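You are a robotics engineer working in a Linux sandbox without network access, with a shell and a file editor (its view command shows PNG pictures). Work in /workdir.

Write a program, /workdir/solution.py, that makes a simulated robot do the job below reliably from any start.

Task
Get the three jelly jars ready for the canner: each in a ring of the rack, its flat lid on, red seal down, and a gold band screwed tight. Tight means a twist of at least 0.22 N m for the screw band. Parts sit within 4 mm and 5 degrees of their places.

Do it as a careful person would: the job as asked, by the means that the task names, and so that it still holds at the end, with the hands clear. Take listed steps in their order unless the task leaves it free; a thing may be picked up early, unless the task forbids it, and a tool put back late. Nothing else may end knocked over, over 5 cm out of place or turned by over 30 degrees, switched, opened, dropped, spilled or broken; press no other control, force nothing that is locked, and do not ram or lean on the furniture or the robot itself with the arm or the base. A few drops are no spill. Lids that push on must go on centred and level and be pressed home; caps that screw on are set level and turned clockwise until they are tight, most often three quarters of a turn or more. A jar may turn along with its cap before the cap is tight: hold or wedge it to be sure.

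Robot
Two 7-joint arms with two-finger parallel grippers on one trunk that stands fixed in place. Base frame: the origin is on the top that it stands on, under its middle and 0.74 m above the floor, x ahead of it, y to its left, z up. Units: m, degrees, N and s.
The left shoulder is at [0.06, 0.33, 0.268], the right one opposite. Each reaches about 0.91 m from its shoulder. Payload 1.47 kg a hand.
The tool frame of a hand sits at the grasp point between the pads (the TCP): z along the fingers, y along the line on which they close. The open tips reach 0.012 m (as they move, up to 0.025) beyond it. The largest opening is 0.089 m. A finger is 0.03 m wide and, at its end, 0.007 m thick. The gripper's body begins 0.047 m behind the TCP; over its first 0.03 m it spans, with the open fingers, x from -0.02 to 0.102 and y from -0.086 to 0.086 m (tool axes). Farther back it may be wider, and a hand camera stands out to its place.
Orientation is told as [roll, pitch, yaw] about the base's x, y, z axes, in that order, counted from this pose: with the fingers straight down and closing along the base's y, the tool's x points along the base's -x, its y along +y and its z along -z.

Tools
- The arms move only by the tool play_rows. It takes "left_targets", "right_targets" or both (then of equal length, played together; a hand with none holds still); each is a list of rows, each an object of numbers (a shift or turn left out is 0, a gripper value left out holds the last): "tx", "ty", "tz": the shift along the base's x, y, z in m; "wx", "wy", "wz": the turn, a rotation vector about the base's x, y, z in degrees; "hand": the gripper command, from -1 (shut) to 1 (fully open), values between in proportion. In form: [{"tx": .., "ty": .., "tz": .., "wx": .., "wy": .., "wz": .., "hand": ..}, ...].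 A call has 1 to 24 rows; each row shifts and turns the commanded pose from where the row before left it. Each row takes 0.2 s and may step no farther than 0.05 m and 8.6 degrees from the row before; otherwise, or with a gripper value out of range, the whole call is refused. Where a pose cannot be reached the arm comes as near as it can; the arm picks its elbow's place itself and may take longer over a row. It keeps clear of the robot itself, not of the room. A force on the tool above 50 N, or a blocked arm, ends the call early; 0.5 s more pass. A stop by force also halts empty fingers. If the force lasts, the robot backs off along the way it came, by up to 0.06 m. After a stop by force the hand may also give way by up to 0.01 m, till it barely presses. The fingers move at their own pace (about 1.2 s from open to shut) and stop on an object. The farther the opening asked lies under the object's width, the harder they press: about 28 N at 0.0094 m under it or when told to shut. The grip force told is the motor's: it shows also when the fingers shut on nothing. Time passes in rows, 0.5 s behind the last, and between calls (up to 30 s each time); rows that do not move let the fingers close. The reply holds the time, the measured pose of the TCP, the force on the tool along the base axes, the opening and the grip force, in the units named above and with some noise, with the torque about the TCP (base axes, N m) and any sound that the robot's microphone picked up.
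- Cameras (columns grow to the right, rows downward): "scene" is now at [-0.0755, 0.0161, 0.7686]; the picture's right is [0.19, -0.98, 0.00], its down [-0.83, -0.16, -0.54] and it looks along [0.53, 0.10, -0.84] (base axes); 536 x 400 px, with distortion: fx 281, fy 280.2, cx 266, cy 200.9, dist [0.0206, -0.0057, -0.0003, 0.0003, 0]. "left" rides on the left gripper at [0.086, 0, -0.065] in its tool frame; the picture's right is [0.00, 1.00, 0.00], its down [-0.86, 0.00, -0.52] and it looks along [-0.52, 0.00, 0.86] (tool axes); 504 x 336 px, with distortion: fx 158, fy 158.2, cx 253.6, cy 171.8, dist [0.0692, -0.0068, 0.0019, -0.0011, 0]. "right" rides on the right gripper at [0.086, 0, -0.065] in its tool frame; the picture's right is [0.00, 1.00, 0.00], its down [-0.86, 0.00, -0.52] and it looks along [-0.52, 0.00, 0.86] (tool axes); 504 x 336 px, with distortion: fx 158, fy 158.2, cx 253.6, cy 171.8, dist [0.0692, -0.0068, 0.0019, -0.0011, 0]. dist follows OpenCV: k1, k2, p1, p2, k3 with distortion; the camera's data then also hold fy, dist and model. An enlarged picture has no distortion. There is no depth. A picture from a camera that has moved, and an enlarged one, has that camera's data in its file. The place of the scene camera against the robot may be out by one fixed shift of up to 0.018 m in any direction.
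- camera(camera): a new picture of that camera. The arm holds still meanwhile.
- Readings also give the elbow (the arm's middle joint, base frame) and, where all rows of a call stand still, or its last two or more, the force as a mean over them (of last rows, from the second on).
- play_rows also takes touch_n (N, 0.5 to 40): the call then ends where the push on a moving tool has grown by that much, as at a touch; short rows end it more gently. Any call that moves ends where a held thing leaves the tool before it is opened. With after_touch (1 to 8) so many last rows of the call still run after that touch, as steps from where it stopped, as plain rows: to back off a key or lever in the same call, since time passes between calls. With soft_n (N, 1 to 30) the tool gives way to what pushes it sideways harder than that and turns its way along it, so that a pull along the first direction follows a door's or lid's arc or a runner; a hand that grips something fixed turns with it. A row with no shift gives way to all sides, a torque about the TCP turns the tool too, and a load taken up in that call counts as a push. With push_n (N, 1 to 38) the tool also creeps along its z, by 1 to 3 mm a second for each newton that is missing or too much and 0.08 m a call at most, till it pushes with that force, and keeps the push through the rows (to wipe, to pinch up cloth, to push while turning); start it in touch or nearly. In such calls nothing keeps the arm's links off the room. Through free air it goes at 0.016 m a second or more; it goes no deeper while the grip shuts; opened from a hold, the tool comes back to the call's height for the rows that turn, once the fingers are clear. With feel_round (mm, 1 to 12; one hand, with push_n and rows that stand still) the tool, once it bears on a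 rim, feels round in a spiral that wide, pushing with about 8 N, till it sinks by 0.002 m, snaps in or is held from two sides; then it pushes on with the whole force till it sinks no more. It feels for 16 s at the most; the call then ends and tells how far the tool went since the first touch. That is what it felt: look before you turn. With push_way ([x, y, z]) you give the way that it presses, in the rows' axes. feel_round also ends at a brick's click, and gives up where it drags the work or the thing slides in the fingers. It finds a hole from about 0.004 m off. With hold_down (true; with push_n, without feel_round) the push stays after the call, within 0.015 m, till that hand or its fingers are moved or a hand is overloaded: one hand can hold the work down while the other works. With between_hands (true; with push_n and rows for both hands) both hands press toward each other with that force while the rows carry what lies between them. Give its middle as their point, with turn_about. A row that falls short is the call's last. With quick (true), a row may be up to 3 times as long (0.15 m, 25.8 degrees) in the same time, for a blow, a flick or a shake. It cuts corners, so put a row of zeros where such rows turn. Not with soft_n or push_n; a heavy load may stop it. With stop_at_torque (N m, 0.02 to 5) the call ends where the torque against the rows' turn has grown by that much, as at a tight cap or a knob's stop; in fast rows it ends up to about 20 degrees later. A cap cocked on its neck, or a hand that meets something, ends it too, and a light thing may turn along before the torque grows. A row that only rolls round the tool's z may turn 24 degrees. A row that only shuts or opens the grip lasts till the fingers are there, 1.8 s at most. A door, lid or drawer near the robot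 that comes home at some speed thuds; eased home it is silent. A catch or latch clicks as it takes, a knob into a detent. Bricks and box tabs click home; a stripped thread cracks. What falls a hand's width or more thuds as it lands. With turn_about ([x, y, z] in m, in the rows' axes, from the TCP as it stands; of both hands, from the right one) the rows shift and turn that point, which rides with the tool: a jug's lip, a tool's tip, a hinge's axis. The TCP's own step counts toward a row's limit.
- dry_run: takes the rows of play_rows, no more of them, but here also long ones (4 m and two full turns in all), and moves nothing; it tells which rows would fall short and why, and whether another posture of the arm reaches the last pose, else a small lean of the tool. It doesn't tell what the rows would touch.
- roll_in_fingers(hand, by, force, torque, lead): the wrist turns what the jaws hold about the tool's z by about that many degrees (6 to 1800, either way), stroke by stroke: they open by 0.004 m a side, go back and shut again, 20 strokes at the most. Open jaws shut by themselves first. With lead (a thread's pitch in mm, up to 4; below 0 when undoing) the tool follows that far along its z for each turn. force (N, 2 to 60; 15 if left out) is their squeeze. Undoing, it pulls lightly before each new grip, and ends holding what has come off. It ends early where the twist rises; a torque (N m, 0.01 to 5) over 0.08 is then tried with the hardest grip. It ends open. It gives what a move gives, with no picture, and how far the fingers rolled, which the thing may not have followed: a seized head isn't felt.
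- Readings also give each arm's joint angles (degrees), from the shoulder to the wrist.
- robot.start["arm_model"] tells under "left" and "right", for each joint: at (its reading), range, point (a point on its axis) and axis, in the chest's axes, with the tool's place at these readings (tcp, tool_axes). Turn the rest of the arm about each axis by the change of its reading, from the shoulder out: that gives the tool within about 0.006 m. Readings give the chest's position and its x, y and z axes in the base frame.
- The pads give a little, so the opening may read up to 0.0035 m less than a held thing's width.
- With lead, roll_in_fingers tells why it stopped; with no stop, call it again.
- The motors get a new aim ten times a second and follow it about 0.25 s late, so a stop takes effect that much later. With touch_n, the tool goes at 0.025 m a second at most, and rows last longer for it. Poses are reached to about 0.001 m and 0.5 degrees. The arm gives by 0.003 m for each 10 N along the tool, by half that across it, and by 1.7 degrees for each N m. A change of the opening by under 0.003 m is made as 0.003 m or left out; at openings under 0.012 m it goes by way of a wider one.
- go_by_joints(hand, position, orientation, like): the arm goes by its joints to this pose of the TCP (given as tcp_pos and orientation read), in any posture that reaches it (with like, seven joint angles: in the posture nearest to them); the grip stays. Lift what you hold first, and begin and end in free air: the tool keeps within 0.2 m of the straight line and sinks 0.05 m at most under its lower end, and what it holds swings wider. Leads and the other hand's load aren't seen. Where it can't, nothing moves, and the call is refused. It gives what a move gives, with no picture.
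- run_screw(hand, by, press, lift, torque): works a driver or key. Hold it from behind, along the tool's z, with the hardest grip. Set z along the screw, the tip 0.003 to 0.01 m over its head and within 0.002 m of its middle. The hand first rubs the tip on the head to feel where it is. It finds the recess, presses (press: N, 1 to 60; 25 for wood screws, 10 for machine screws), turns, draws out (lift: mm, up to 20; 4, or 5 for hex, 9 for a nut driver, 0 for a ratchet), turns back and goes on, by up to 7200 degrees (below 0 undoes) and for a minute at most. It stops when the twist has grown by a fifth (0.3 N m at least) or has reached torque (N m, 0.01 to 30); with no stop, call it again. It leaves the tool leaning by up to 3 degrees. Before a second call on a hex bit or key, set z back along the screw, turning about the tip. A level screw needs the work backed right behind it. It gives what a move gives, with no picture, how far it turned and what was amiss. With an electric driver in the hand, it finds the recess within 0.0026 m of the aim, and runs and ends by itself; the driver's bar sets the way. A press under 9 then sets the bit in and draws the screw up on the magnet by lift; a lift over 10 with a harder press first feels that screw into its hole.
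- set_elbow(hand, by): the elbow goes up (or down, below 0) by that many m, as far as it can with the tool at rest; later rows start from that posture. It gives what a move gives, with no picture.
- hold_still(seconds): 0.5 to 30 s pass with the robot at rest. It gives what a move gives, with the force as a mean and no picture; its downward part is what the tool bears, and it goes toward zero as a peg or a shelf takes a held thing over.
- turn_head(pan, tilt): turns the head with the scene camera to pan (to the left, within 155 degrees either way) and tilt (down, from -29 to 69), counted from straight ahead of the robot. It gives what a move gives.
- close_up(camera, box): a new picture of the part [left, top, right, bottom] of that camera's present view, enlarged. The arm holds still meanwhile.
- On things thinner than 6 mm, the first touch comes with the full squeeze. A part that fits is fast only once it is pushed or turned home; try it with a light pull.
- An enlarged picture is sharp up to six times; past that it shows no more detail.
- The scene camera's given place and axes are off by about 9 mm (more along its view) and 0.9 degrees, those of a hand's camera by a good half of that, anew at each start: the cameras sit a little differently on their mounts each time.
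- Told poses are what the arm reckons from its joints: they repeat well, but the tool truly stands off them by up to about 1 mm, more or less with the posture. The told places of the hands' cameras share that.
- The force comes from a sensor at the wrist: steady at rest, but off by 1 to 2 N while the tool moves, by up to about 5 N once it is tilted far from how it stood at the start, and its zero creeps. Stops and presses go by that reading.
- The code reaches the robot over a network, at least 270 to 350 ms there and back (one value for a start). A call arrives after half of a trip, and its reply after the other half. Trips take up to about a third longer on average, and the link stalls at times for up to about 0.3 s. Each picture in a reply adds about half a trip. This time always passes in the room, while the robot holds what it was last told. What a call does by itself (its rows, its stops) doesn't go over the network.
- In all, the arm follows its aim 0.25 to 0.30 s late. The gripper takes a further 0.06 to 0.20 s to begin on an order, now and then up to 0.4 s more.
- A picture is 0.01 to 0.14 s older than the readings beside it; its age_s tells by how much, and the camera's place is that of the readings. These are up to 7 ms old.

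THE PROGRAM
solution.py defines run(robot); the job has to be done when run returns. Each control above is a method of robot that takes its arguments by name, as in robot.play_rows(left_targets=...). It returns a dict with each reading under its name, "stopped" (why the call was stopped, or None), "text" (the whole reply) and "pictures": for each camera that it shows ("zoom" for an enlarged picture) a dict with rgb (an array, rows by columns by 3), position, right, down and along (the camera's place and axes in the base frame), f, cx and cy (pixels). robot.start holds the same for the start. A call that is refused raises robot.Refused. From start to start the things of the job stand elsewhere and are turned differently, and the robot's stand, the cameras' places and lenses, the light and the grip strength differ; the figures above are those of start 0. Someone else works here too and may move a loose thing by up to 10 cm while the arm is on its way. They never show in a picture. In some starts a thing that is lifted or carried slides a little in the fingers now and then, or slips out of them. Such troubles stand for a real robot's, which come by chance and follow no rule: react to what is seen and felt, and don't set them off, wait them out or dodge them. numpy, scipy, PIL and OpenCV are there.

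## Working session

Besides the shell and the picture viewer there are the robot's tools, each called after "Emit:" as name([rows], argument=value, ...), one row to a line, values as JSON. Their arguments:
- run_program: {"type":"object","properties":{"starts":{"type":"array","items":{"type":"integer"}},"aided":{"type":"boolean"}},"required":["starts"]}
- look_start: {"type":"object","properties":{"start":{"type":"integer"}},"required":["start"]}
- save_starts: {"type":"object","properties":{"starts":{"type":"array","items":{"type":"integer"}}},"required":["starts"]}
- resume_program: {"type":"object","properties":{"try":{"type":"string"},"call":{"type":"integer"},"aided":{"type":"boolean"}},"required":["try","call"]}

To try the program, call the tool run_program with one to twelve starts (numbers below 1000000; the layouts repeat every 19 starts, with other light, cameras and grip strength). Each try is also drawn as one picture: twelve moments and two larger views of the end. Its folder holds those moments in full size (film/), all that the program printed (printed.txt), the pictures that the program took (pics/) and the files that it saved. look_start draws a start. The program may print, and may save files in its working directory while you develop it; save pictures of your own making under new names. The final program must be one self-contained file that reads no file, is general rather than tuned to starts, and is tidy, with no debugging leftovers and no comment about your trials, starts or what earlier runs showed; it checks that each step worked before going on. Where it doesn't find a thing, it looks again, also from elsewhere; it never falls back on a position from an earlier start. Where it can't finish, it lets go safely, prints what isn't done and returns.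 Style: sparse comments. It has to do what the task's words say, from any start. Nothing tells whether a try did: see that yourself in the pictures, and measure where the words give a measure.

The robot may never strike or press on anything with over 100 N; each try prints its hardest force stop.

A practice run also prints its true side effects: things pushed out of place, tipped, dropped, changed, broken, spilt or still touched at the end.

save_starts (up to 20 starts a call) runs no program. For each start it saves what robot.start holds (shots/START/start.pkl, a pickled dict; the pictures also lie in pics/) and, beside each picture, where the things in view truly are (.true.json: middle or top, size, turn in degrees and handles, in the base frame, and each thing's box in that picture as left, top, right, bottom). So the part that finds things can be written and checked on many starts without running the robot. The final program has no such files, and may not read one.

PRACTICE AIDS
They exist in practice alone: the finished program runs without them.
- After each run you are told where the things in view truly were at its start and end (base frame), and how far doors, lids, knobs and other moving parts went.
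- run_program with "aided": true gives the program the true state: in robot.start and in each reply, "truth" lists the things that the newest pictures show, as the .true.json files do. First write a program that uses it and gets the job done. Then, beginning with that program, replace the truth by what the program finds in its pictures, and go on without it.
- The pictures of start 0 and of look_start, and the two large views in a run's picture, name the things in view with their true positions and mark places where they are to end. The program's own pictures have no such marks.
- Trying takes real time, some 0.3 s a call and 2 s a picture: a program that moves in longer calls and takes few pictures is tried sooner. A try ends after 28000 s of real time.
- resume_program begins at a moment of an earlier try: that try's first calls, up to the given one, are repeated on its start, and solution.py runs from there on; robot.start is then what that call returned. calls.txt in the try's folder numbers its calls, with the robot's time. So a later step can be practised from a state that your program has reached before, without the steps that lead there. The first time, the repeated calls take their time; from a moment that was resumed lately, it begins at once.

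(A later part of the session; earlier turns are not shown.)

```bash
cd /workdir; cat src/a_core.py
```

```text
"""Get three jelly jars ready for the canner: into the rack, flat lids on, bands screwed tight."""
from contextlib import suppress
from dataclasses import dataclass, field, replace
from functools import cached_property
from itertools import chain, islice, product

import cv2
import numpy as np
from numpy.linalg import norm
from scipy.optimize import least_squares
from scipy.spatial import cKDTree
from scipy.spatial.transform import Rotation

# Dimensions in m. Heights count from the top that the robot stands on.
BOARD_TOP, PLATE_TOP, PEG_TOP, WIRE_TOP = 0.012, 0.020, 0.028, 0.048
PLATE_RADIUS, SEAT_OFFSET, WIRE_RADIUS = 0.091, 0.053, 0.0321
JAR_TOP = PLATE_TOP + 0.080
OPEN = 0.0888
WORK_AREA = (0.23, -0.45), (0.66, 0.50)

UP = np.array([0.0, 0.0, 1.0])
FINGERS_DOWN = np.diag([-1.0, 1.0, -1.0])


class Trouble(Exception):
    """A step did not work out."""


def turn(vector):
    return Rotation.from_rotvec(vector, degrees=True).as_matrix()


def heading(degrees):
    return np.array([np.cos(np.radians(degrees)), np.sin(np.radians(degrees)), 0.0])


def bearing(vector):
    return np.degrees(np.arctan2(vector[1], vector[0]))


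def wrap(angle, period=360):
    return (angle + period / 2) % period - period / 2


def at_height(point, z):
    return np.array([point[0], point[1], z])


def apart(a, b):
    return norm(np.subtract(a[:2], b[:2]))


def lean_to(axis):
    """The rotation vector that tips the vertical onto an axis."""
    normal = np.cross(UP, axis)
    return normal * np.degrees(np.arctan2(norm(normal), axis[2])) / max(norm(normal), 1e-12)


def tip_reach(opening):
    return np.interp(opening, [0.045, 0.058, 0.070, OPEN], [0.0233, 0.0212, 0.0184, 0.012])


@dataclass
class Pose:
    """A pose of the tool. The yaw is not wrapped, so it also tells how far the wrist is wound."""
    p: np.ndarray
    yaw: float
    lean: np.ndarray = field(default_factory=lambda: np.zeros(3))

    @property
    def axes(self):
        return turn(self.lean) @ turn(self.yaw * UP) @ FINGERS_DOWN

    def shifted(self, shift):
        return Pose(self.p + shift, self.yaw, self.lean)

    def raised_to(self, z):
        return Pose(at_height(self.p, max(z, self.p[2])), self.yaw, self.lean)

    def turned(self, angle, about):
        spin = turn(angle * UP)
        return Pose(about + spin @ (self.p - about), self.yaw + angle, spin @ self.lean)

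    def towards(self, other, share):
        return Pose(*(a + (b - a) * share for a, b in
                      ((self.p, other.p), (self.yaw, other.yaw), (self.lean, other.lean))))


def pick(image, pixels):
    pixels = pixels.astype(np.float32)
    return cv2.remap(image, pixels[..., 0], pixels[..., 1], cv2.INTER_LINEAR, borderMode=cv2.BORDER_REPLICATE)


def plane_grid(low, high, z, step):
    x, y = np.meshgrid(np.arange(low[0], high[0], step), np.arange(low[1], high[1], step), indexing='ij')
    return np.stack([x, y, np.full_like(x, z)], axis=-1)


def edge_directions(image, blur):
    """Vectors at twice the angle of the local slope, of length 1 on clear edges."""
    image = cv2.GaussianBlur(image, (0, 0), blur)
    slope = (cv2.Sobel(image, -1, 1, 0) + 1j * cv2.Sobel(image, -1, 0, 1)) / 8
    doubled = (slope ** 2).sum(-1) / ((abs(slope) ** 2).sum(-1) + 0.025 ** 2)
    doubled[[0, -1]], doubled[:, [0, -1]] = 0, 0
    return np.dstack([doubled.real, doubled.imag]).astype(np.float32)


class View:
    """A picture with its camera model."""

    def __init__(self, picture, error=np.zeros(6)):
        self.picture = picture
        self.rgb = picture['rgb']
        axes = np.array([picture['right'], picture['down'], picture['along']])
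        self.position = picture['position'] + axes.T @ error[:3]
        self.axes = Rotation.from_rotvec(error[3:]).as_matrix() @ axes
        self.focal = np.array([picture['f'], picture.get('fy', picture['f'])])
        self.middle = np.array([picture['cx'], picture['cy']])

    def project(self, points):
        local = (points - self.position) @ self.axes.T
        flat = local[..., :2] / np.maximum(local[..., 2:], 1e-3)
        if 'dist' in self.picture:
            k1, k2 = self.picture['dist'][:2]
            square = np.minimum((flat ** 2).sum(-1, keepdims=True), 4)
            flat = flat * (1 + k1 * square + k2 * square ** 2)
        return flat * self.focal + self.middle

    def on_plane(self, pixels, z):
        rays = np.c_[(pixels - self.middle) / self.focal, np.ones(len(pixels))] @ self.axes
        return self.position + rays * (z - self.position[2]) / rays[:, 2:]

    def off_sight(self, seen, point):
        """How far a point lies from the line of sight through another."""
        return norm(np.cross(point - self.position, seen - self.position)) / norm(seen - self.position)

    def sample(self, points):
        return pick(self.rgb, self.project(points)).astype(np.float32)

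    @cached_property
    def logarithm(self):
        return cv2.GaussianBlur(np.log(self.rgb + np.float32(30)), (0, 0), 0.6)

    @cached_property
    def edges(self):
        return edge_directions(self.logarithm, blur=1.2)

    def shows(self, points):
        pixels = self.project(points)
        return np.all((pixels > 1) & (pixels < np.array(self.rgb.shape[1::-1]) - 2), axis=-1)

    def box_round(self, centre, radius):
        cone = np.array([np.cos(t) * self.axes[0] + np.sin(t) * self.axes[1] for t in np.arange(0, 6.3, 0.4)])
        sight = (centre - self.position) / norm(centre - self.position)
        cone -= np.outer(cone @ sight, sight)
        pixels = self.project(centre + radius * cone / norm(cone, axis=1, keepdims=True))
        size = np.array(self.rgb.shape[1::-1])
        low = np.clip(pixels.min(0), 0, size - 20)
        return [int(v) for v in (*low, *np.clip(pixels.max(0), low + 20, size))]


class Arm:
    """One arm with its gripper and its camera."""

    def __init__(self, robot, name):
        self.robot, self.name = robot, name
        self.side = 1 if name == 'left' else -1
        self.yaw_range = sorted((25 * self.side, 285 * self.side))
        self.model = {key: np.array(value) for key, value in robot.start['arm_model'][name].items()}
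        self.chest = np.array(robot.start['chest position'])
        self.read(robot.start)
        self.wide = robot.start['pictures'][name]
        view, axes = View(self.wide), self.pose.axes
        self.camera_place = axes.T @ (view.position - self.pose.p)
        self.camera_axes = view.axes @ axes
        self.camera_error = np.zeros(6)
        self.carrying = None

    def read(self, reply):
        def get(key):
            return np.array(reply[f'{self.name}_{key}'])
        axes = Rotation.from_euler('xyz', get('orientation'), degrees=True).as_matrix()
        lean = lean_to(axes[:, 2])
        yaw = bearing((turn(-lean) @ axes)[:, 0])
        wound = self.side * (get('joint angles')[[4, 6]].sum() + 155)
        self.pose = Pose(get('tcp_pos'), wound + wrap(yaw - wound), lean)
        self.force, self.torque = get('force'), get('wrist_torque')
        self.width = float(get('grip_width'))
        self.pinching = get('gripper_force') > 8 and self.width > 0.03
        self.stopped = reply['stopped']

    def rows(self, path, step, twist):
        rows, last = [], self.pose
        for goal in path:
            first = last
            angle = abs(goal.yaw - first.yaw) + norm(goal.lean - first.lean)
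            count = max(1, int(np.ceil(max(norm(goal.p - first.p) / step, angle / twist))))
            for k in range(1, count + 1):
                pose = first.towards(goal, k / count)
                spin = Rotation.from_matrix(pose.axes @ last.axes.T).as_rotvec(degrees=True)
                rows.append(dict(zip(('tx', 'ty', 'tz', 'wx', 'wy', 'wz'), map(float, np.r_[pose.p - last.p, spin]))))
                last = pose
            rows.append({'tx': 0.0})
        return rows + [{'tx': 0.0}]

    def move(self, *path, step=0.04, twist=8.0, opening=None, **guards):
        """Goes through the poses; tells whether it got to the end without a stop."""
        rows = self.rows(path, step, twist)
        if opening is not None:
            rows[0]['hand'] = 2 * opening / OPEN - 1
        for k in range(0, len(rows), 24):
            self.read(self.robot.play_rows(**{f'{self.name}_targets': rows[k:k + 24]}, **guards))
            if self.stopped:
                return False
        return True

    def reach(self, *path, within=0.001, **options):
        """Goes through free air and settles at the last pose."""
        goal = path[-1]
        for _ in range(3):
            if not self.move(*path, **options):
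                raise Trouble(f'the {self.name} arm was stopped: {self.stopped}')
            miss = norm(goal.p - self.pose.p)
            skew = abs(goal.yaw - self.pose.yaw) / 3 + norm(goal.lean - self.pose.lean)
            if miss < within and skew < 600 * within:
                return
            path = [goal]
        if miss > max(within, 0.003) or skew > 3:
            raise Trouble(f'the {self.name} arm cannot reach {goal.p.round(3)}')

    def travel(self, goal, over, **options):
        """Goes up to a height, across and down."""
        path = [self.pose.raised_to(over), goal.raised_to(over), goal]
        self.reach(*path[int(self.pose.p[2] >= over):2 + int(goal.p[2] < over)], **options)

    def tool_at(self, angles):
        place, axes = np.zeros(3), np.eye(3)
        spins = turn(self.model['axis'] * (angles - self.model['at'])[:, None])
        for point, spin in zip(self.model['point'], spins):
            place, axes = place + axes @ (point - spin @ point), axes @ spin
        return self.chest + place + axes @ self.model['tcp'], axes @ self.model['tool_axes'].T

    def posture(self, pose):
        """Joint angles with the elbow up and the shoulder's bulge turned away from the leaflet, or None."""
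        wrist = pose.p - 0.25 * pose.axes[:, 2] - self.chest - self.model['point'][0]
        shoulder = max(45, 12 - self.side * bearing(wrist))

        def miss(angles):
            place, axes = self.tool_at(angles)
            skew = Rotation.from_matrix(axes @ pose.axes.T).as_rotvec()
            return np.r_[100 * (place - pose.p), 20 * skew, 0.01 * (angles[0] - shoulder)]

        low, high = self.model['range'].T + [[3], [-3]]
        high[1], low[3], low[5] = 46, 70, 5
        roll = 1.5 * norm(pose.lean) * (abs(pose.yaw) > 180)
        first = [shoulder, 0, -10, 130, roll, 55, self.side * pose.yaw - 145 - roll]
        fit = least_squares(miss, np.clip(first, low + 1, high - 1), bounds=(low, high), x_scale=30, max_nfev=60)
        return fit.x if norm(fit.fun[:6]) < 0.05 else None

    def can_take(self, pose):
        way_in = pose.shifted(-0.06 * pose.axes[:, 2]).raised_to(0.19)
        return self.posture(pose) is not None and self.posture(way_in) is not None

    def swing(self, goal, over=0.19):
        """Takes the empty hand to a pose by the joints, above a height, which also undoes any drift of the elbow."""
        posture = self.posture(goal.raised_to(over))
        if posture is None:
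            raise Trouble(f'the {self.name} arm cannot reach {goal.p.round(3)}')
        if self.pose.p[2] < over - 0.005:
            self.reach(self.pose.raised_to(over), within=0.005)
        angles = Rotation.from_matrix(goal.axes @ FINGERS_DOWN).as_euler('xyz', degrees=True)
        try:
            self.read(self.robot.go_by_joints(hand=self.name, position=goal.raised_to(over).p.tolist(),
                                              orientation=angles.tolist(), like=posture.tolist()))
        except self.robot.Refused:
            self.travel(goal.raised_to(over), over, within=0.005)
        if self.stopped:
            raise Trouble(f'the {self.name} arm was stopped: {self.stopped}')

    def close_in(self, pose, opening):
        """Brings the open fingers round something, along the tool's own axis."""
        self.swing(pose.shifted(-0.06 * pose.axes[:, 2]))
        self.reach(pose.shifted(-0.055 * pose.axes[:, 2]), step=0.02, opening=opening)
        if not self.move(pose, step=0.01, touch_n=4) and norm(self.pose.p - pose.p) > 0.003:
            raise Trouble(f'the {self.name} fingers met something on their way in')

    def grip(self, opening):
        self.read(self.robot.play_rows(**{f'{self.name}_targets': [{'hand': 2 * opening / OPEN - 1}]}))

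    def holds(self, kind):
        return self.pinching and -0.003 < self.width - 2 * kind.radius < 0.002

    def take(self, kind):
        self.grip(kind.squeeze)
        if not self.holds(kind):
            raise Trouble(f'the fingers missed a {kind.name}')
        self.carrying = kind

    def back_off(self):
        """Lets go and draws back along the tool. Fingers that shut on nothing may be inside a jar: they stay shut."""
        if self.width > 0.03 and (self.pinching or self.width < 0.066):
            self.grip(0.074 if self.width < 0.066 else OPEN)
        self.carrying = None
        way = -self.pose.axes[:, 2]
        if self.pose.p[2] < 0.15 or way[2] < 0.9:
            self.move(self.pose.shifted(way * (0.06 if way[2] < 0.9 else 0.16 - self.pose.p[2])), step=0.02)
        if self.width <= 0.03:
            self.grip(0.074)

    def look(self, centre, radius):
        """An enlarged picture of what lies round a point."""
        axes = self.pose.axes
        right, down, along = self.camera_axes @ axes.T
        now = dict(self.wide, position=self.pose.p + axes @ self.camera_place, right=right, down=down, along=along)
        box = View(now, self.camera_error).box_round(centre, radius)
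        return View(self.robot.close_up(camera=self.name, box=box)['pictures']['zoom'], self.camera_error)

    def camera_over(self, point, z, yaw):
        """The upright pose at a height that puts the camera over a point."""
        offset = Pose(np.zeros(3), yaw).axes @ self.camera_place
        return Pose(at_height(point - offset, z), yaw)
```

```bash
cd /workdir; cat src/b_parts.py src/b_rack.py
```

```text
def redness(rgb):
    red, green, blue = np.moveaxis(rgb, -1, 0)
    return np.clip((red - green - abs(green - blue)) / (rgb.sum(-1) + 20) / 0.5, 0, 1)


def goldness(rgb):
    red, green, blue = np.moveaxis(rgb, -1, 0)
    yellow = np.clip((np.minimum(red, green) - blue) / (rgb.sum(-1) + 20) / 0.06 - 0.5, 0, 1)
    return yellow * np.clip((green - blue) / np.maximum(red - blue, 1) / 0.15 - 3.7, 0, 1)


def paleness(rgb):
    return np.clip(2 - np.ptp(rgb, axis=-1) / (rgb.sum(-1) + 20) / 0.06, 0, 1)


# Where on a circle an edge shows, as a range of the cosine between the wall's normal and the way to the camera.
ALL_ROUND, NEAR_SIDE, FAR_SIDE, FAR_END = (-1, 1), (0, 1), (-1, 0), (-1, -0.3)
SPOKES = np.array([heading(angle) for angle in range(0, 360, 5)])


@dataclass(eq=False)
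class Kind:
    """A kind of part. Edges and faces are circles (radius, height over the foot); the faces show its tint."""
    name: str
    radius: float
    height: float
    edges: list
    faces: list = None
    tint: object = None
    least_match: float = 0.0
    least_tint: float = 0.0
    hold: float = 0.0
    approach: float = 0.0
    squeeze: float = 0.0
    release: float = 0.0
    upside_down: object = None

    @property
    def ways_up(self):
        return [self, self.upside_down] if self.upside_down else [self]


JAR = Kind('jar', 0.029, 0.080, edges=[(0.0228, 0.0708, FAR_SIDE)],
           faces=[(0.010, 0.0708), (0.018, 0.0708)], tint=redness, least_match=0.73, least_tint=0.1,
           hold=0.056, approach=0.080, squeeze=0.0, release=0.075)
JAR_ENDS = replace(JAR, radius=JAR.height / 2, approach=OPEN, release=OPEN)
LID = Kind('lid', 0.0264, 0.004, edges=[(0.0264, 0.003, ALL_ROUND)],
           faces=[(0.010, 0.003), (0.024, 0.003)], tint=paleness, least_match=0.65, least_tint=0.8,
           hold=0.021, approach=0.070, squeeze=0.046, release=0.068)
BAND = Kind('band', 0.0292, 0.015,
            edges=[(0.0217, 0.015, ALL_ROUND), (0.0276, 0.015, FAR_END), (0.0292, 0.0013, NEAR_SIDE)],
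            faces=[(0.0247, 0.015), (0.028, 0.011)], tint=goldness, least_match=0.6, least_tint=0.12,
            hold=0.0235, approach=0.076, squeeze=0.0, release=0.072)
LID.upside_down = replace(LID, edges=[(0.0261, 0.002, ALL_ROUND), (0.0203, 0.004, FAR_SIDE)],
                          faces=[(0.0238, 0.002)], tint=redness, least_tint=0.11)
BAND.upside_down = replace(BAND, edges=[(0.0292, 0.015, ALL_ROUND), (0.0217, 0.001, FAR_SIDE)],
                           faces=[(0.028, 0.014), (0.0247, 0.002)], least_match=0.7)
WIRE = Kind('ring', WIRE_RADIUS, 0.0, edges=[(WIRE_RADIUS + side, 0.0, ALL_ROUND) for side in (-0.0013, 0.0013)])


@dataclass
class Part:
    """A part's pose; match is the share of its outline that was found in each picture."""
    kind: Kind
    foot: np.ndarray
    lean: np.ndarray = field(default_factory=lambda: np.zeros(3))
    match: float = 0.0

    def above(self, height):
        return self.foot + height * turn(self.lean)[:, 2]

    @property
    def face(self):
        """The middle of the face that shows from above."""
        return self.above(self.kind.edges[0][1])

    def rings(self, circles):
        axes = turn(self.lean)
        return self.foot + np.vstack([radius * SPOKES + height * UP for radius, height, *_ in circles]) @ axes.T

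    def outline(self, view):
        """Which points of the edges a camera can see, their pixels and the normals there."""
        axes, points = turn(self.lean), self.rings(self.kind.edges)
        spokes = np.tile(SPOKES @ axes.T, (len(self.kind.edges), 1))
        low, high = np.repeat([edge[2] for edge in self.kind.edges], len(SPOKES), axis=0).T
        facing = ((view.position - points) * spokes).sum(1) / norm(view.position - points, axis=1)
        seen = (low <= facing) & (facing <= high) & view.shows(points)
        pixels = view.project(points[seen])
        along = view.project(points[seen] + 1e-4 * np.cross(axes[:, 2], spokes[seen])) - pixels
        return seen, pixels, along[:, ::-1] * [1, -1] / norm(along, axis=1, keepdims=True)

    def is_in(self, *views):
        """Whether the outline fits and some picture shows the right colour; glare may spoil the others."""
        tint = max(self.kind.tint(view.sample(self.rings(self.kind.faces)[None])).mean() for view in views)
        return self.match > (self.kind.least_match if len(views) == 1 else 0.55) and tint > self.kind.least_tint


def disc_of_shifts(reach, step, first=heading(0), second=heading(90)):
    count = round(reach / step)
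    pairs = np.mgrid[-count:count + 1, -count:count + 1].reshape(2, -1).T
    return step * pairs[norm(pairs, axis=1) < count + 0.5] @ np.array([first, second])


def best_of(parts, count, spacing):
    kept = []
    for part in sorted(parts, key=lambda part: -part.match):
        if len(kept) < count and all(norm(part.foot - other.foot) >= spacing for other in kept):
            kept.append(part)
    return kept


def search(view, guesses, shifts):
    """The shifted guesses whose outlines run best along the edges in a picture."""
    found = []
    for guess in guesses:
        seen, _, normals = guess.outline(view)
        if seen.sum() < 15:
            continue
        directions = pick(view.edges, view.project(guess.rings(guess.kind.edges)[seen] + shifts[:, None]))
        score = (directions @ [1, -1j] * (normals @ [1, 1j]) ** 2).real.mean(1)
        for _ in range(2):
            best = score.argmax()
            found.append(Part(guess.kind, guess.foot + shifts[best], guess.lean, score[best]))
            score[norm(shifts - shifts[best], axis=1) < 0.002] = -1
    return best_of(found, 2 + len(guesses) // 2, 0)


def refine(views, part, rise=0.0, tilt=0.0, shift=1.0):
    """Fits a part's outline to the edges nearby; rise, tilt and shift tell how far off it may be."""
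    spread = np.maximum([shift, shift, rise, tilt, tilt], 1e-6)
    pivot = part.kind.edges[0][1]

    def moved(x):
        lean = part.lean + [x[3], x[4], 0]
        return Part(part.kind, part.face + x[:3] - pivot * turn(lean)[:, 2], lean)

    def gaps(x):
        points = moved(x).rings(part.kind.edges)
        return np.concatenate([((view.project(points[seen]) - pixels) * normals).sum(1)
                               for view, seen, pixels, normals, _ in marks])

    x = np.zeros(5)
    for reach in (0.002, 0.0015, 0.001, 0.0007):
        steps, marks = np.linspace(-reach, reach, 41), []
        for view in views:
            seen, pixels, normals = moved(x).outline(view)
            if seen.sum() < 15:
                return Part(part.kind, part.foot, part.lean)
            scale = view.focal[0] / ((part.face - view.position) @ view.axes[2])
            profile = pick(view.logarithm, pixels[:, None] + scale * steps[:, None] * normals[:, None])
            slope = norm(np.gradient(profile, steps, axis=1), axis=-1)
            best = (slope * np.exp(-(steps / reach) ** 2)).argmax(1)
            strength = np.minimum(slope[np.arange(len(best)), best] / 150, 1)
            marks.append((view, seen, pixels + scale * steps[best, None] * normals, normals / scale, strength))
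        weights = np.concatenate([mark[4] for mark in marks])
        for _ in range(3):
            gap = gaps(x)
            slopes = np.array([(gaps(x + step) - gap) / step.sum() for step in np.diag([1e-5] * 3 + [0.02] * 2)]).T
            trusted = slopes.T * weights / (1 + (4 * gap / reach) ** 2) / 0.001 ** 2
            x -= np.linalg.solve(trusted @ slopes + np.diag(spread ** -2.0), trusted @ gap + x / spread ** 2)
    fitted = moved(x)
    found = np.split(weights * np.exp(-(gaps(x) / 0.0003) ** 2), np.cumsum([len(mark[4]) for mark in marks[:-1]], dtype=int))
    fitted.match = min(map(np.mean, found))
    return fitted


def good_fits(view, guesses, reach, earlier=(), rise=0.003, tilt=3.0):
    """The fits near some guesses that the pictures bear out, the best first."""
    fits = [refine([*earlier, view], part, rise, 0 if part.kind is JAR else tilt)
            for part in search(view, guesses, disc_of_shifts(reach, 0.001))]
    return sorted((fit for fit in fits if fit.is_in(view, *earlier)), key=lambda fit: -fit.match)


def locate(*where, **freedom):
    return next(iter(good_fits(*where, **freedom)), None)


ON_THE_EDGE = [19 * heading(way) for way in range(0, 360, 90)]
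ANY_LEAN = [tilt * heading(way) for tilt, step in ((13, 60), (25, 30), (36, 30)) for way in range(0, 360, step)]


def resting_poses(kind, point, levels, leans):
    """A part standing at each level; a lid or band may also lean on something."""
    poses = [Part(kind, at_height(point, z)) for z in levels]
    if kind is not JAR:
        poses += [Part(kind, at_height(point, 0.004 + kind.radius * np.radians(norm(lean))), lean) for lean in leans]
    return poses


def scan(view, kind, leans):
    """The parts of a kind in a picture of the table: rings of their size that also have their outline and colour."""
    step, level = 0.002, PEG_TOP if kind is LID else BOARD_TOP
    radius, height, _ = kind.edges[0]
    grid = plane_grid(*WORK_AREA, level + height, step)
    colours = view.sample(grid)
    edges = edge_directions(np.log(colours + 30), blur=0.8) * view.shows(grid)[..., None]
    offsets = step * np.tensordot([1j, 1], np.mgrid[-20:21, -20:21], 1)
    ring = np.exp(2j * np.angle(offsets) - ((abs(offsets) - radius) / 0.003) ** 2)
    votes = cv2.filter2D(edges[..., 0], -1, ring.real) + cv2.filter2D(edges[..., 1], -1, ring.imag)
    votes *= cv2.blur(kind.tint(colours), (27, 27)) > kind.least_tint / 3
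    peaks = (votes == cv2.dilate(votes, np.ones((15, 15)))) & (votes > 0.15 * abs(ring).sum())
    found = []
    for peak in grid[peaks][np.argsort(-votes[peaks])[:12]]:
        sight = (peak - view.position) / (peak - view.position)[2]
        guesses = [Part(kind, guess.foot + at_height(sight * (guess.foot[2] - level), 0), guess.lean)
                   for guess in resting_poses(kind, peak, [level], leans)]
        found += search(view, guesses, disc_of_shifts(0.012, 0.0015))
    return [part for part in found if view.shows(part.rings(kind.edges)).all() and part.is_in(view)]
@dataclass
class Rack:
    centre: np.ndarray
    angle: float

    def holes(self):
        rings = [0.018 * k * heading(self.angle + 30 + 60 * j / k) for k in range(1, 5) for j in range(6 * k)]
        return self.centre + np.array(rings)

    def seat(self, number):
        return self.centre + SEAT_OFFSET * heading(self.angle + 120 * number)


def dark_spots(view, centre, reach):
    """Where holes of the rack's size lie on the plane of its plate."""
    step = 0.0004
    grid = plane_grid(centre - reach, centre + reach, PLATE_TOP, step)
    grey = cv2.GaussianBlur(view.sample(grid).mean(-1), (0, 0), 0.8)
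    around = cv2.morphologyEx(grey, cv2.MORPH_CLOSE, cv2.getStructuringElement(cv2.MORPH_ELLIPSE, (27, 27)))
    dark = (grey < 0.68 * around) & view.shows(grid)
    spots = []
    for contour in cv2.findContours(dark.astype(np.uint8), cv2.RETR_LIST, cv2.CHAIN_APPROX_NONE)[0]:
        m = cv2.moments(contour)
        if 13e-6 < m['m00'] * step ** 2 < 60e-6:
            spread = np.linalg.eigvalsh([[m['mu20'], m['mu11']], [m['mu11'], m['mu02']]]) / m['m00']
            if spread[0] > 0.75 * spread[1] and m['m00'] > 0.97 * 4 * np.pi * np.sqrt(spread.prod()):
                spots.append(grid[0, 0] + step * np.array([m['m01'], m['m10'], 0]) / m['m00'])
    return np.reshape(spots, (-1, 3))


def match_holes(view, guess, reach=0.08):
    """The rack whose holes fit a picture, with the numbers and pixels of the holes that were seen."""
    spots = dark_spots(view, guess.centre, PLATE_RADIUS + reach)
    if len(spots) < 8:
        raise Trouble('the rack is not in view')
    seen, holes = ((points - guess.centre) @ [1, 1j, 0] for points in (spots, guess.holes()))

    def vote(factor):
        shifts = (seen[:, None] - factor * holes).ravel()
        shifts = np.append(shifts[abs(shifts) < reach], 0)
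        flat = np.c_[shifts.real, shifts.imag]
        counts = cKDTree(flat).query_ball_point(flat, 0.002, return_length=True)
        return counts.max(), factor, shifts[counts.argmax()]

    def settle(_, factor, shift):
        for limit in (0.003, 0.002, 0.0015):
            gaps = abs(seen[:, None] - shift - factor * holes)
            near = gaps.min(1) < limit
            if len(set(gaps.argmin(1)[near])) > 3:
                factor, shift = np.polyfit(holes[gaps.argmin(1)[near]], seen[near], 1)
        return near.sum(), factor, shift, gaps.argmin(1)[near], spots[near]

    factors = np.outer([1, 0.96, 1.04], np.exp(1j * np.radians(np.arange(-30, 30, 2)))).ravel()
    votes = sorted(map(vote, factors), key=lambda vote: -vote[0])[:8]
    count, factor, shift, numbers, matched = max((settle(*vote) for vote in votes), key=lambda fit: fit[0])
    if count < max(8, 0.6 * np.sum(abs(seen - shift) < PLATE_RADIUS)):
        raise Trouble('the rack is not in view')
    rack = Rack(guess.centre + [shift.real, shift.imag, 0], guess.angle + np.angle(factor, deg=True))
    return rack, numbers, view.project(matched)


def fit_camera(views, guess, rack_known=False):
    """The error of a camera's mount and the place of the rack, from pictures of the rack."""
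    matches = [match_holes(view, guess) for view in views]

    def rack_of(x):
        return guess if rack_known else Rack(guess.centre + [x[6], x[7], 0], guess.angle + np.degrees(x[8]))

    def miss(x):
        holes = rack_of(x).holes()
        gaps = [View(view.picture, x[:6]).on_plane(pixels, PLATE_TOP) - holes[numbers]
                for view, (_, numbers, pixels) in zip(views, matches)]
        return np.r_[np.vstack(gaps)[:, :2].ravel() / 0.0003, x[:6] / 0.01, x[6:]]

    fit = least_squares(miss, np.zeros(9), loss='soft_l1', x_scale=0.01)
    if np.median(abs(fit.fun)) > 2:
        raise Trouble('the pictures of the rack do not agree')
    return fit.x[:6], rack_of(fit.x)


def face_the_rings(view, rack):
    """The holes repeat every 60 degrees; this picks the turn at which the seats lie in the wire rings."""
    def rings_seen(option):
        rings = [Part(WIRE, at_height(option.seat(number), WIRE_TOP - 0.0015)) for number in range(3)]
        return sum(search(view, [ring], disc_of_shifts(0.003, 0.001))[0].match for ring in rings)
    return max((rack, Rack(rack.centre, rack.angle + 60)), key=rings_seen)


@dataclass
class Board:
    centre: np.ndarray
    sides: np.ndarray
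    half: np.ndarray

    def outside(self, points):
        """How far points lie beyond the board's edge; negative on the board."""
        return (abs((points[..., :2] - self.centre) @ self.sides.T) - self.half).max(-1)


def find_board(view, rack):
    """The slate round the rack, with its frame."""
    step, frame = 0.002, 0.008
    grid = plane_grid(*WORK_AREA, BOARD_TOP, step)
    colours = cv2.GaussianBlur(view.sample(grid), (0, 0), 0.7) + 1
    round_rack = abs(norm(grid - rack.centre, axis=-1) - PLATE_RADIUS - 0.018) < 0.008
    ratio = colours / np.median(colours[round_rack], axis=0)
    slate = (np.ptp(ratio, axis=-1) < 0.22 * ratio.mean(-1)) & (ratio.mean(-1) > 0.55) & (ratio.mean(-1) < 1.45)
    slate = cv2.morphologyEx(slate.astype(np.uint8), cv2.MORPH_OPEN, np.ones((7, 7)))
    labels = cv2.connectedComponents(slate)[1]
    kept = np.flatnonzero(np.bincount(labels[round_rack])[1:] > 20) + 1
    if not len(kept):
        raise Trouble('the board is not in view')
    centre, size, angle = cv2.minAreaRect(grid[np.isin(labels, kept)][:, :2].astype(np.float32))
    return Board(np.array(centre), np.array([heading(angle)[:2], heading(angle + 90)[:2]]), np.array(size) / 2 + frame)
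```

```bash
cd /workdir; cat src/b_toppled.py; sed -n 1,330p src/d_job.py
```

```text
JELLY = [(0.0248, 0.007), (0.0255, 0.052), (0.0228, 0.0708)]
GLASS = [(0.031, 0.0), (0.031, 0.075)]
STRAY_LEVEL = 0.06


def red_patch(view, known):
    """The pixels round the largest red thing on the table that is none of the known jars, or None."""
    red = (redness(view.rgb.astype(np.float32)) > 0.08).astype(np.uint8)
    for jar in known:
        cv2.fillConvexPoly(red, cv2.convexHull(view.project(jar.rings(GLASS)).astype(np.int32)), 0)
    red = cv2.morphologyEx(cv2.morphologyEx(red, cv2.MORPH_OPEN, np.ones((3, 3))), cv2.MORPH_CLOSE, np.ones((9, 9)))
    patches = []
    for contour in cv2.findContours(red, cv2.RETR_EXTERNAL, cv2.CHAIN_APPROX_SIMPLE)[0]:
        points = view.on_plane(contour[:, 0], STRAY_LEVEL)[:, :2]
        if np.all((WORK_AREA[0] < points) & (points < WORK_AREA[1]), axis=1).mean() > 0.5:
            patches.append((cv2.contourArea(cv2.convexHull(points.astype(np.float32))), contour[:, 0]))
    area, patch = max(patches, key=lambda patch: patch[0], default=(0, None))
    return patch if area > 0.0012 else None


def fit_stray(sights):
    """The jar whose jelly covers the red patches of some (view, patch) pairs; its narrow end is the mouth."""
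    ways = SPOKES[::2, :2].T
    first = np.mean([view.on_plane(patch, STRAY_LEVEL).mean(0) for view, patch in sights], axis=0)

    def jar_of(x):
        lean = np.array([100 * x[3], 100 * x[4], 0])
        return Part(JAR, x[:3] - JAR.height / 2 * turn(lean)[:, 2], lean)

    def miss(x):
        """In mm. Glare, the label and other jars hide some of the jelly, so a patch that is too small counts less."""
        points = jar_of(x).rings(JELLY)
        gaps = np.concatenate([((view.project(points) @ ways).max(0) - (patch @ ways).max(0) - 0.3)
                               * 1000 * ((first - view.position) @ view.axes[2]) / view.focal[0] for view, patch in sights])
        return np.where(gaps > 0, 2 * np.log1p(abs(gaps) / 2), gaps)

    leans = [np.zeros(3)] + [0.7 * heading(way) for way in range(0, 360, 45)]
    fits = [least_squares(miss, np.r_[first, lean[:2]], loss='soft_l1', x_scale=[0.01] * 3 + [0.3] * 2) for lean in leans]
    best = min(fits, key=lambda fit: fit.cost + 1e6 * (norm(fit.x[3:]) > 1.1))
    jar = jar_of(best.x)
    jar.match = np.mean(abs(best.fun) < 1.5)
    return jar
CRUISE = 0.16
MIDDLE = at_height(np.mean(WORK_AREA, axis=0), BOARD_TOP)
LID_FOOT, LOOSE_BAND_FOOT, SEATED_BAND_FOOT = JAR_TOP - 0.002, JAR_TOP - 0.0065, JAR_TOP - 0.0115
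FOOT_IN_RACK = {JAR: PLATE_TOP, LID: LID_FOOT, BAND: LOOSE_BAND_FOOT}
STACK = [None, JAR, LID, BAND]
TIGHT = 0.33
GIVE = 0.00025
MOST_FAILURES = 7


def below(kind):
    return STACK[STACK.index(kind) - 1]


def hand_outline(opening):
    """Points on the fingers, the gripper's body, its camera and the wrist, in the tool frame."""
    tip, half = tip_reach(opening), opening / 2
    finger = [(x, y, z) for x in (-0.015, 0, 0.015)
              for y, z in ((half, tip), (half + 0.007, tip), (half + 0.014, tip - 0.012), (half + 0.016, -0.02))]
    side = finger + [(0, 0.08, -0.04), (-0.03, 0.052, -0.045), (0.03, 0.052, -0.045),
                     (0.07, 0.015, -0.05), (0.105, 0.015, -0.05), (-0.058, 0.018, -0.075)]
    side += [(x, 0.04, z) for x in (-0.055, 0.055) for z in (-0.13, -0.2, -0.28)]
    return np.vstack([side, np.multiply(side, (1, -1, 1))])


def off_path(point, start, end):
    way = (end - start)[:2]
    return apart(point, start + np.clip((point - start)[:2] @ way / (way @ way + 1e-12), 0, 1) * (end - start))


@dataclass
class Seat:
    """A ring of the rack with what is known of the jar in it."""
    number: int
    done: Kind = None
    jar_offset: np.ndarray = field(default_factory=lambda: np.zeros(3))
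    lid_offset: np.ndarray = field(default_factory=lambda: np.zeros(3))
    threaded: bool = False
    tight: bool = False
    failures: int = 0

    def has(self, kind):
        return STACK.index(self.done) >= STACK.index(kind)


class Job:
    def __init__(self, robot):
        self.robot = robot
        self.arms = self.left, self.right = Arm(robot, 'left'), Arm(robot, 'right')
        self.head_picture, self.scene_error = robot.start['pictures']['scene'], np.zeros(6)
        self.rack = self.board = None
        self.seats = [Seat(number) for number in range(3)]
        self.seat = self.seats[0]
        self.loose, self.pegs, self.missed = [], [], []
        self.retries = 0
        self.mishaps = Trouble, robot.Refused, ValueError, IndexError, cv2.error

    # Looking

    def scene(self, centre, radius):
        box = View(self.head_picture, self.scene_error).box_round(centre, radius)
        return View(self.robot.close_up(camera='scene', box=box)['pictures']['zoom'], self.scene_error)

    def park(self, *arms):
        for arm in sorted(arms or self.arms, key=lambda arm: -arm.pose.p[2]):
            aside = Pose(np.array([0.38, 0.40 * arm.side, 0.26]), 90 * arm.side)
            if norm(arm.pose.p - aside.p) > 0.01:
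                arm.swing(aside)

    def views_from_head(self):
        """Pictures that cover the table, each with the point at its middle."""
        self.park()
        for aside in (0, 0.275, -0.275):
            centre = MIDDLE + aside * heading(90)
            yield self.scene(centre, 0.22), centre

    def views_from_hands(self):
        for ahead, aside, yaw in ((-0.04, 0.0, 120), (0.06, 0.05, 180), (0.0, 0.25, 150), (-0.12, 0.1, 120)):
            for arm in self.arms:
                centre = MIDDLE + [ahead, aside * arm.side, 0]
                arm.swing(arm.camera_over(centre, 0.24, yaw * arm.side).shifted(-0.05 * heading(yaw * arm.side)))
                view = arm.look(centre, 0.17)
                self.park()
                yield view, centre

    def find_rack(self):
        angle = self.rack.angle if self.rack else 0
        for view, centre in chain(self.views_from_head(), self.views_from_hands()):
            with suppress(Trouble):
                rack = match_holes(view, Rack(at_height(centre, PLATE_TOP), angle), reach=0.16)[0]
                if not any(seat.done for seat in self.seats):
                    view = self.scene(rack.centre, 0.12)
                    rack = face_the_rings(view, match_holes(view, rack)[0])
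                self.rack = Rack(rack.centre, angle + wrap(rack.angle - angle, 120))
                return
        raise Trouble('the rack is not in view')

    def get_bearings(self):
        """Finds the rack and the board, and trues up all three cameras on the rack's holes."""
        self.find_rack()
        for arm in self.arms:
            views = []
            for yaw, ahead, aside in ((50, 0.02, 0.03), (120, 0.0, -0.03), (190, 0.045, -0.02), (260, 0.03, 0.02)):
                yaw = (yaw + 10 * (self.retries % 3)) * arm.side
                place = self.rack.centre + ahead * heading(yaw) + aside * arm.side * heading(yaw + 90)
                arm.swing(Pose(at_height(place, 0.19), yaw))
                views.append(arm.look(self.rack.centre, 0.125))
            arm.camera_error, self.rack = fit_camera(views, self.rack)
            self.park()
        self.scene_error = fit_camera([self.scene(self.rack.centre, 0.12)], self.rack, rack_known=True)[0]
        self.board = find_board(self.scene(MIDDLE, 0.36), self.rack)

    def place_of(self, seat):
        return self.rack.seat(seat.number)

    def axis_of(self, seat):
        return self.place_of(seat) + seat.jar_offset

    def loose_parts(self, view, leans):
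        """The parts in a picture, less those on the jars in the rack. Lids come last, as a band in glare is like one."""
        found, taken = [], [at_height(self.place_of(seat), JAR_TOP - 0.004) for seat in self.seats if seat.done]
        for kind in (JAR, BAND, LID):
            parts = [replace(part, kind=kind) for way_up in kind.ways_up for part in scan(view, way_up, leans)
                     if not any(view.off_sight(part.face, top) < 0.02 for top in taken)]
            found, taken = found + parts, taken + [part.face for part in parts if part.match > 0.77]
        return found

    def note_loose(self, parts):
        self.loose = [part for kind in STACK[1:] for part in best_of([p for p in parts if p.kind is kind], 3, 0.04)]
        self.pegs = self.pegs or [part.foot for part in self.loose if part.kind is LID]

    def survey(self):
        self.note_loose([part for view, _ in self.views_from_head() for part in self.loose_parts(view, ON_THE_EDGE)])

    def look_around(self, kind):
        """Looks harder, also with the hands' cameras, until a loose part of a kind is known."""
        views = chain(self.views_from_head(), self.views_from_hands())
        while not any(part.kind is kind for part in self.loose) and (seen := next(views, None)):
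            self.note_loose(self.loose + self.loose_parts(seen[0], ANY_LEAN))

    def find_stray(self, upright):
        """The pose of a jar that is neither in a ring nor upright on the board, as seen from several sides, or None."""
        known = upright + [Part(JAR, self.axis_of(seat)) for seat in self.seats if seat.done]
        for view, _ in self.views_from_head():
            if (patch := red_patch(view, known)) is not None:
                break
        else:
            return None
        place = view.on_plane(patch, STRAY_LEVEL).mean(0)
        arm, views = self.arm_for(place), [self.scene(place, 0.1)]
        for yaw in (50, 150, 250):
            arm.swing(Pose(at_height(place, 0.19), (yaw + 15 * (self.retries % 3)) * arm.side))
            views.append(arm.look(place, 0.09))
        self.park()
        sights = [(view, patch) for view in views if (patch := red_patch(view, known)) is not None]
        jar = fit_stray(sights) if len(sights) > 2 else None
        return jar if jar and jar.match > 0.4 else None

    def inspect(self, arm, seat):
        """The topmost part at a seat, or None, as seen from straight above and at a slant."""
        place = self.place_of(seat)
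        way = bearing(self.rack.centre - place) + 60 * self.retries
        yaw = 155 * arm.side + wrap(way - 155 * arm.side, 180)
        arm.swing(arm.camera_over(place, 0.19, yaw).shifted(-0.015 * heading(yaw)))
        above = arm.look(at_height((3 * place + self.rack.centre) / 4, JAR_TOP), 0.07)
        try:
            self.rack = match_holes(above, self.rack, reach=0.012)[0]
        except Trouble:
            self.find_rack()
            raise Trouble('the rack was not where it had been') from None
        place = self.place_of(seat)
        guesses = [Part(kind, at_height(place, z)) for kind, z in
                   ((BAND, SEATED_BAND_FOOT + 0.002), (LID, LID_FOOT), (JAR, PLATE_TOP)) if seat.has(below(kind))]
        top = next(filter(None, (locate(above, [guess], 0.012) for guess in guesses)), None)
        if top is None:
            return None
        arm.reach(Pose(at_height(place, CRUISE), yaw), within=0.005)
        return locate(arm.look(at_height(place, JAR_TOP), 0.05), [top], 0.003, [above], rise=0.01, tilt=10)

    def in_hand(self, arm, kind):
        """Where a part lies in the fingers. A band shows all of its pose; the others show how far they slid down."""
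        axes = arm.pose.axes
        guess = Part(kind, arm.pose.p + kind.hold * axes[:, 2], arm.pose.lean)
        view = arm.look(guess.face, 0.05)
        if kind is BAND:
            guesses = [Part(kind, guess.foot, guess.lean + tip * axes[:, 1]) for tip in (0, -12, 12)]
            shifts, freedom = disc_of_shifts(0.008, 0.0008, axes[:, 0], axes[:, 2]), dict(tilt=10)
        else:
            guesses, shifts, freedom = [guess], np.outer(np.arange(-0.003, 0.015, 0.0005), axes[:, 2]), dict(shift=0.0002)
        fits = [refine([view], part, rise=0.01, **freedom) for part in search(view, guesses, shifts)]
        return max((fit for fit in fits if fit.match > 0.55), key=lambda fit: fit.match, default=guess)

    # Planning

    def clearance(self, points, target):
        """How far points of a hand stay from everything but the thing at the target; height counts double."""
        things = [(part.foot, part.kind.radius, part.foot[2] + part.kind.height) for part in self.loose]
        things += [(peg, 0.012, PEG_TOP) for peg in self.pegs]
        things += [(self.place_of(seat), WIRE_RADIUS, JAR_TOP + 0.01) for seat in self.seats if seat.done]
        things = [thing for thing in things if apart(thing[0], target) > 0.02]
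        things += [(self.place_of(seat), WIRE_RADIUS + 0.004, WIRE_TOP) for seat in self.seats]
        if apart(target, self.rack.centre) > PLATE_RADIUS:
            things.append((self.rack.centre, PLATE_RADIUS, PLATE_TOP))
        gaps = [np.maximum(norm(points[:, :2] - centre[:2], axis=1) - radius, 2 * (points[:, 2] - top)).min()
                for centre, radius, top in things]
        if points[:, 2].min() < BOARD_TOP - 0.002:
            gaps.append(np.maximum(self.board.outside(points), 2 * (points[:, 2] - BOARD_TOP)).min())
        # The leaflet leans back from just behind the board's near edge.
        leaflet = self.board.centre[0] - abs(self.board.sides[:, 0]) @ self.board.half - 0.012
        return min(*gaps, (points[:, 0] - leaflet + 0.73 * points[:, 2]).min())

    def pose_for(self, arm, part, opening, like):
        """The pose that holds a part with the most room round the hand. A leaning part is taken where its rim is level."""
        kind, askew = part.kind, norm(part.lean) > 7
        hold = kind.hold + 0.002 * (kind is LID and abs(part.foot[2] - PEG_TOP) > 0.004)
        lean = part.lean * (askew and kind is not BAND)
        place = part.above(kind.height / 2) + (hold - kind.height / 2) * turn(lean)[:, 2]
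        yaws = np.arange(arm.yaw_range[0], arm.yaw_range[1] + 1, 5.0)
        if askew:
            yaws = yaws[norm(part.lean) * abs(np.cos(np.radians(yaws - bearing(part.lean)))) < 3]
            if kind is BAND:
                place[2] = max(place[2] - 0.003, BOARD_TOP + hold)

        def room(pose):
            gap = self.clearance(place + hand_outline(opening) @ pose.axes.T, place)
            return min(gap, 0.025) - 2e-5 * abs(pose.yaw - like)

        for pose in sorted((Pose(place, yaw, lean) for yaw in yaws), key=room, reverse=True)[:12]:
            if arm.can_take(pose):
                return pose
        raise Trouble(f'a {kind.name} is out of reach')

    def free_spot(self, near):
        """A place on the board with room for a part and the fingers."""
        grid = plane_grid(*WORK_AREA, BOARD_TOP, 0.01).reshape(-1, 3)
        things = [(part.foot, part.kind.radius) for part in self.loose] + [(peg, 0.012) for peg in self.pegs]
        gaps = [norm((grid - centre)[:, :2], axis=1) - radius for centre, radius in things + [(self.rack.centre, PLATE_RADIUS)]]
        room = np.min([*gaps, 0.015 - self.board.outside(grid), grid[:, 0] - self.board.centre[0] + 0.14], axis=0)
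        return grid[np.argmax(np.minimum(room, 0.06) - 0.05 * norm(grid - near, axis=1))]

    def roomy(self, poses, kind):
        """The poses, upright or leaning, that leave room round a hand; the roomiest come first."""
        def room(pose):
            points = pose.p + hand_outline(kind.approach) @ pose.axes.T
            over_board = 2 * (points[:, 2].min() - min(BOARD_TOP, pose.p[2] - JAR.radius - 0.003))
            return round(min(self.clearance(points, pose.p), over_board, 0.012), 3)
        return [pose for pose in sorted(poses, key=room, reverse=True) if room(pose) > -0.002 and norm(pose.lean) < 73]

    def ways_to_move(self, jar, spot):
        """Each (stands, arm, kind, grasp, goal) that sets a stray jar on its foot, then those that only lay it down."""
        tilt, middle = norm(jar.lean), jar.above(JAR.height / 2)
        hinges = [jar.lean / tilt] if tilt > 10 else SPOKES[:36:4]
        slants = sorted((-15, 0, 10, 20, 30, 45, 60), key=lambda slant: abs(slant - tilt / 2))
        across = [Pose(jar.above(hold), bearing(hinge) + 90, slant * hinge)
                  for hold in (0.05, 0.06, 0.04) for slant in slants for hinge in hinges]
        options = [(JAR, across, -jar.lean, True)]
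        if tilt > 45:
            by_ends = [Pose(middle, bearing(jar.lean), (tilt - 90) * hinges[0])]
            options += [(kind, poses, (90 - tilt) * hinges[0], False) for kind, poses in ((JAR, across), (JAR_ENDS, by_ends))]
        arms = sorted(self.arms, key=lambda arm: arm is not self.arm_for(middle))
        for (kind, poses, tip, stands), arm in product(options, arms):
            grasps = [Pose(pose.p + 0.003 * UP, yaw, pose.lean)
                      for pose in poses for yaw in pose.yaw + 180 * np.arange(-3, 3) if -15 < yaw * arm.side < 330]
            for grasp in filter(arm.can_take, self.roomy(grasps, kind)):
                place = spot + (JAR.height / 2 if stands else JAR.radius) * UP + turn(tip) @ (grasp.p - middle)
                goals = [Pose(place, grasp.yaw, grasp.lean + tip).turned(yaw * arm.side - grasp.yaw, spot)
                         for yaw in range(30, 300, 15)]
                goals.sort(key=lambda goal: goal.axes[:, 2] @ heading(70 * arm.side) if stands
                           else abs(abs(goal.yaw - grasp.yaw) - 90))
                for goal in filter(arm.can_take, self.roomy(goals, kind)):
                    if all(arm.can_take(grasp.towards(goal, share).raised_to(0.18)) for share in (0, 0.3, 0.6)):
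                        yield stands, arm, kind, grasp, goal
                        break

    def arm_for(self, place):
        return self.left if place[1] > self.rack.centre[1] - 0.02 else self.right

    def in_the_way(self, start, end):
        jars = [part.foot for part in self.loose if part.kind is JAR] + [self.place_of(s) for s in self.seats if s.done]
        return any(apart(jar, start) > 0.02 and off_path(jar, start, end) < min(0.07, apart(jar, start) - 0.001) for jar in jars)

    def misses(self, part):
        return sum(apart(part.foot, spot) < 0.02 for spot in self.missed)

    def next_pair(self, kind, seats):
        """The seat to serve next and the loose part to take there. Jars go to the far rings first."""
        parts = [part for part in self.loose if part.kind is kind]
        if not parts:
            return seats[self.retries % len(seats)], None
        middle = np.mean([part.foot for part in parts], axis=0)
        seat = max(seats, key=lambda seat: apart(self.place_of(seat), middle)
                   - (kind is JAR and any(apart(self.place_of(seat), part.foot) < 0.06 for part in parts)))
        place = self.place_of(seat)

        def cost(part):
            return apart(part.foot, place) + (kind is JAR and self.in_the_way(part.foot, place)) + 2 * self.misses(part)

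        return seat, min(parts, key=cost)

    # Handling

    def fetch(self, arm, part, guesses):
        """Looks at a part from two heights and closes the fingers on it. Tells how it lay."""
        def hover(height, **options):
            over = CRUISE if abs(grasp.yaw - arm.pose.yaw) > 15 else 0
            arm.travel(grasp.raised_to(height), over, **options)

        kind, views = part.kind, []
        grasp = self.pose_for(arm, part, kind.approach, (150, 230, 70)[self.retries % 3] * arm.side)
        self.loose = [other for other in self.loose if other is not part]
        self.missed.append(part.foot)
        arm.swing(grasp)
        for height, reach, rise, tilt in ((CRUISE, 0.035, 0.003 if kind is JAR else 0.006, 8), (0, 0.004, 0.01, 20)):
            height = max(height, part.foot[2] + kind.height + 0.04)
            hover(height, opening=kind.approach, within=0.002)
            view = arm.look(part.face, kind.radius + reach + 0.02)
            guesses = good_fits(view, guesses, reach, views, rise, tilt)
            if not guesses:
                raise Trouble(f'a {kind.name} is no longer where it was seen')
            part, views = guesses[0], [view]
            grasp = self.pose_for(arm, part, kind.approach, grasp.yaw)
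        if abs(grasp.yaw - arm.pose.yaw) + norm(grasp.lean - arm.pose.lean) > 2 or apart(grasp.p, arm.pose.p) > 0.001:
            hover(height)
        if not arm.move(grasp, step=0.01, touch_n=4):
            if arm.pose.p[2] > grasp.p[2] + 0.003:
                raise Trouble(f'the fingers met something beside a {kind.name}')
            arm.reach(arm.pose.shifted(0.0015 * UP), within=0.002)
        arm.take(part.kind)
        self.missed.pop()
        return part
```

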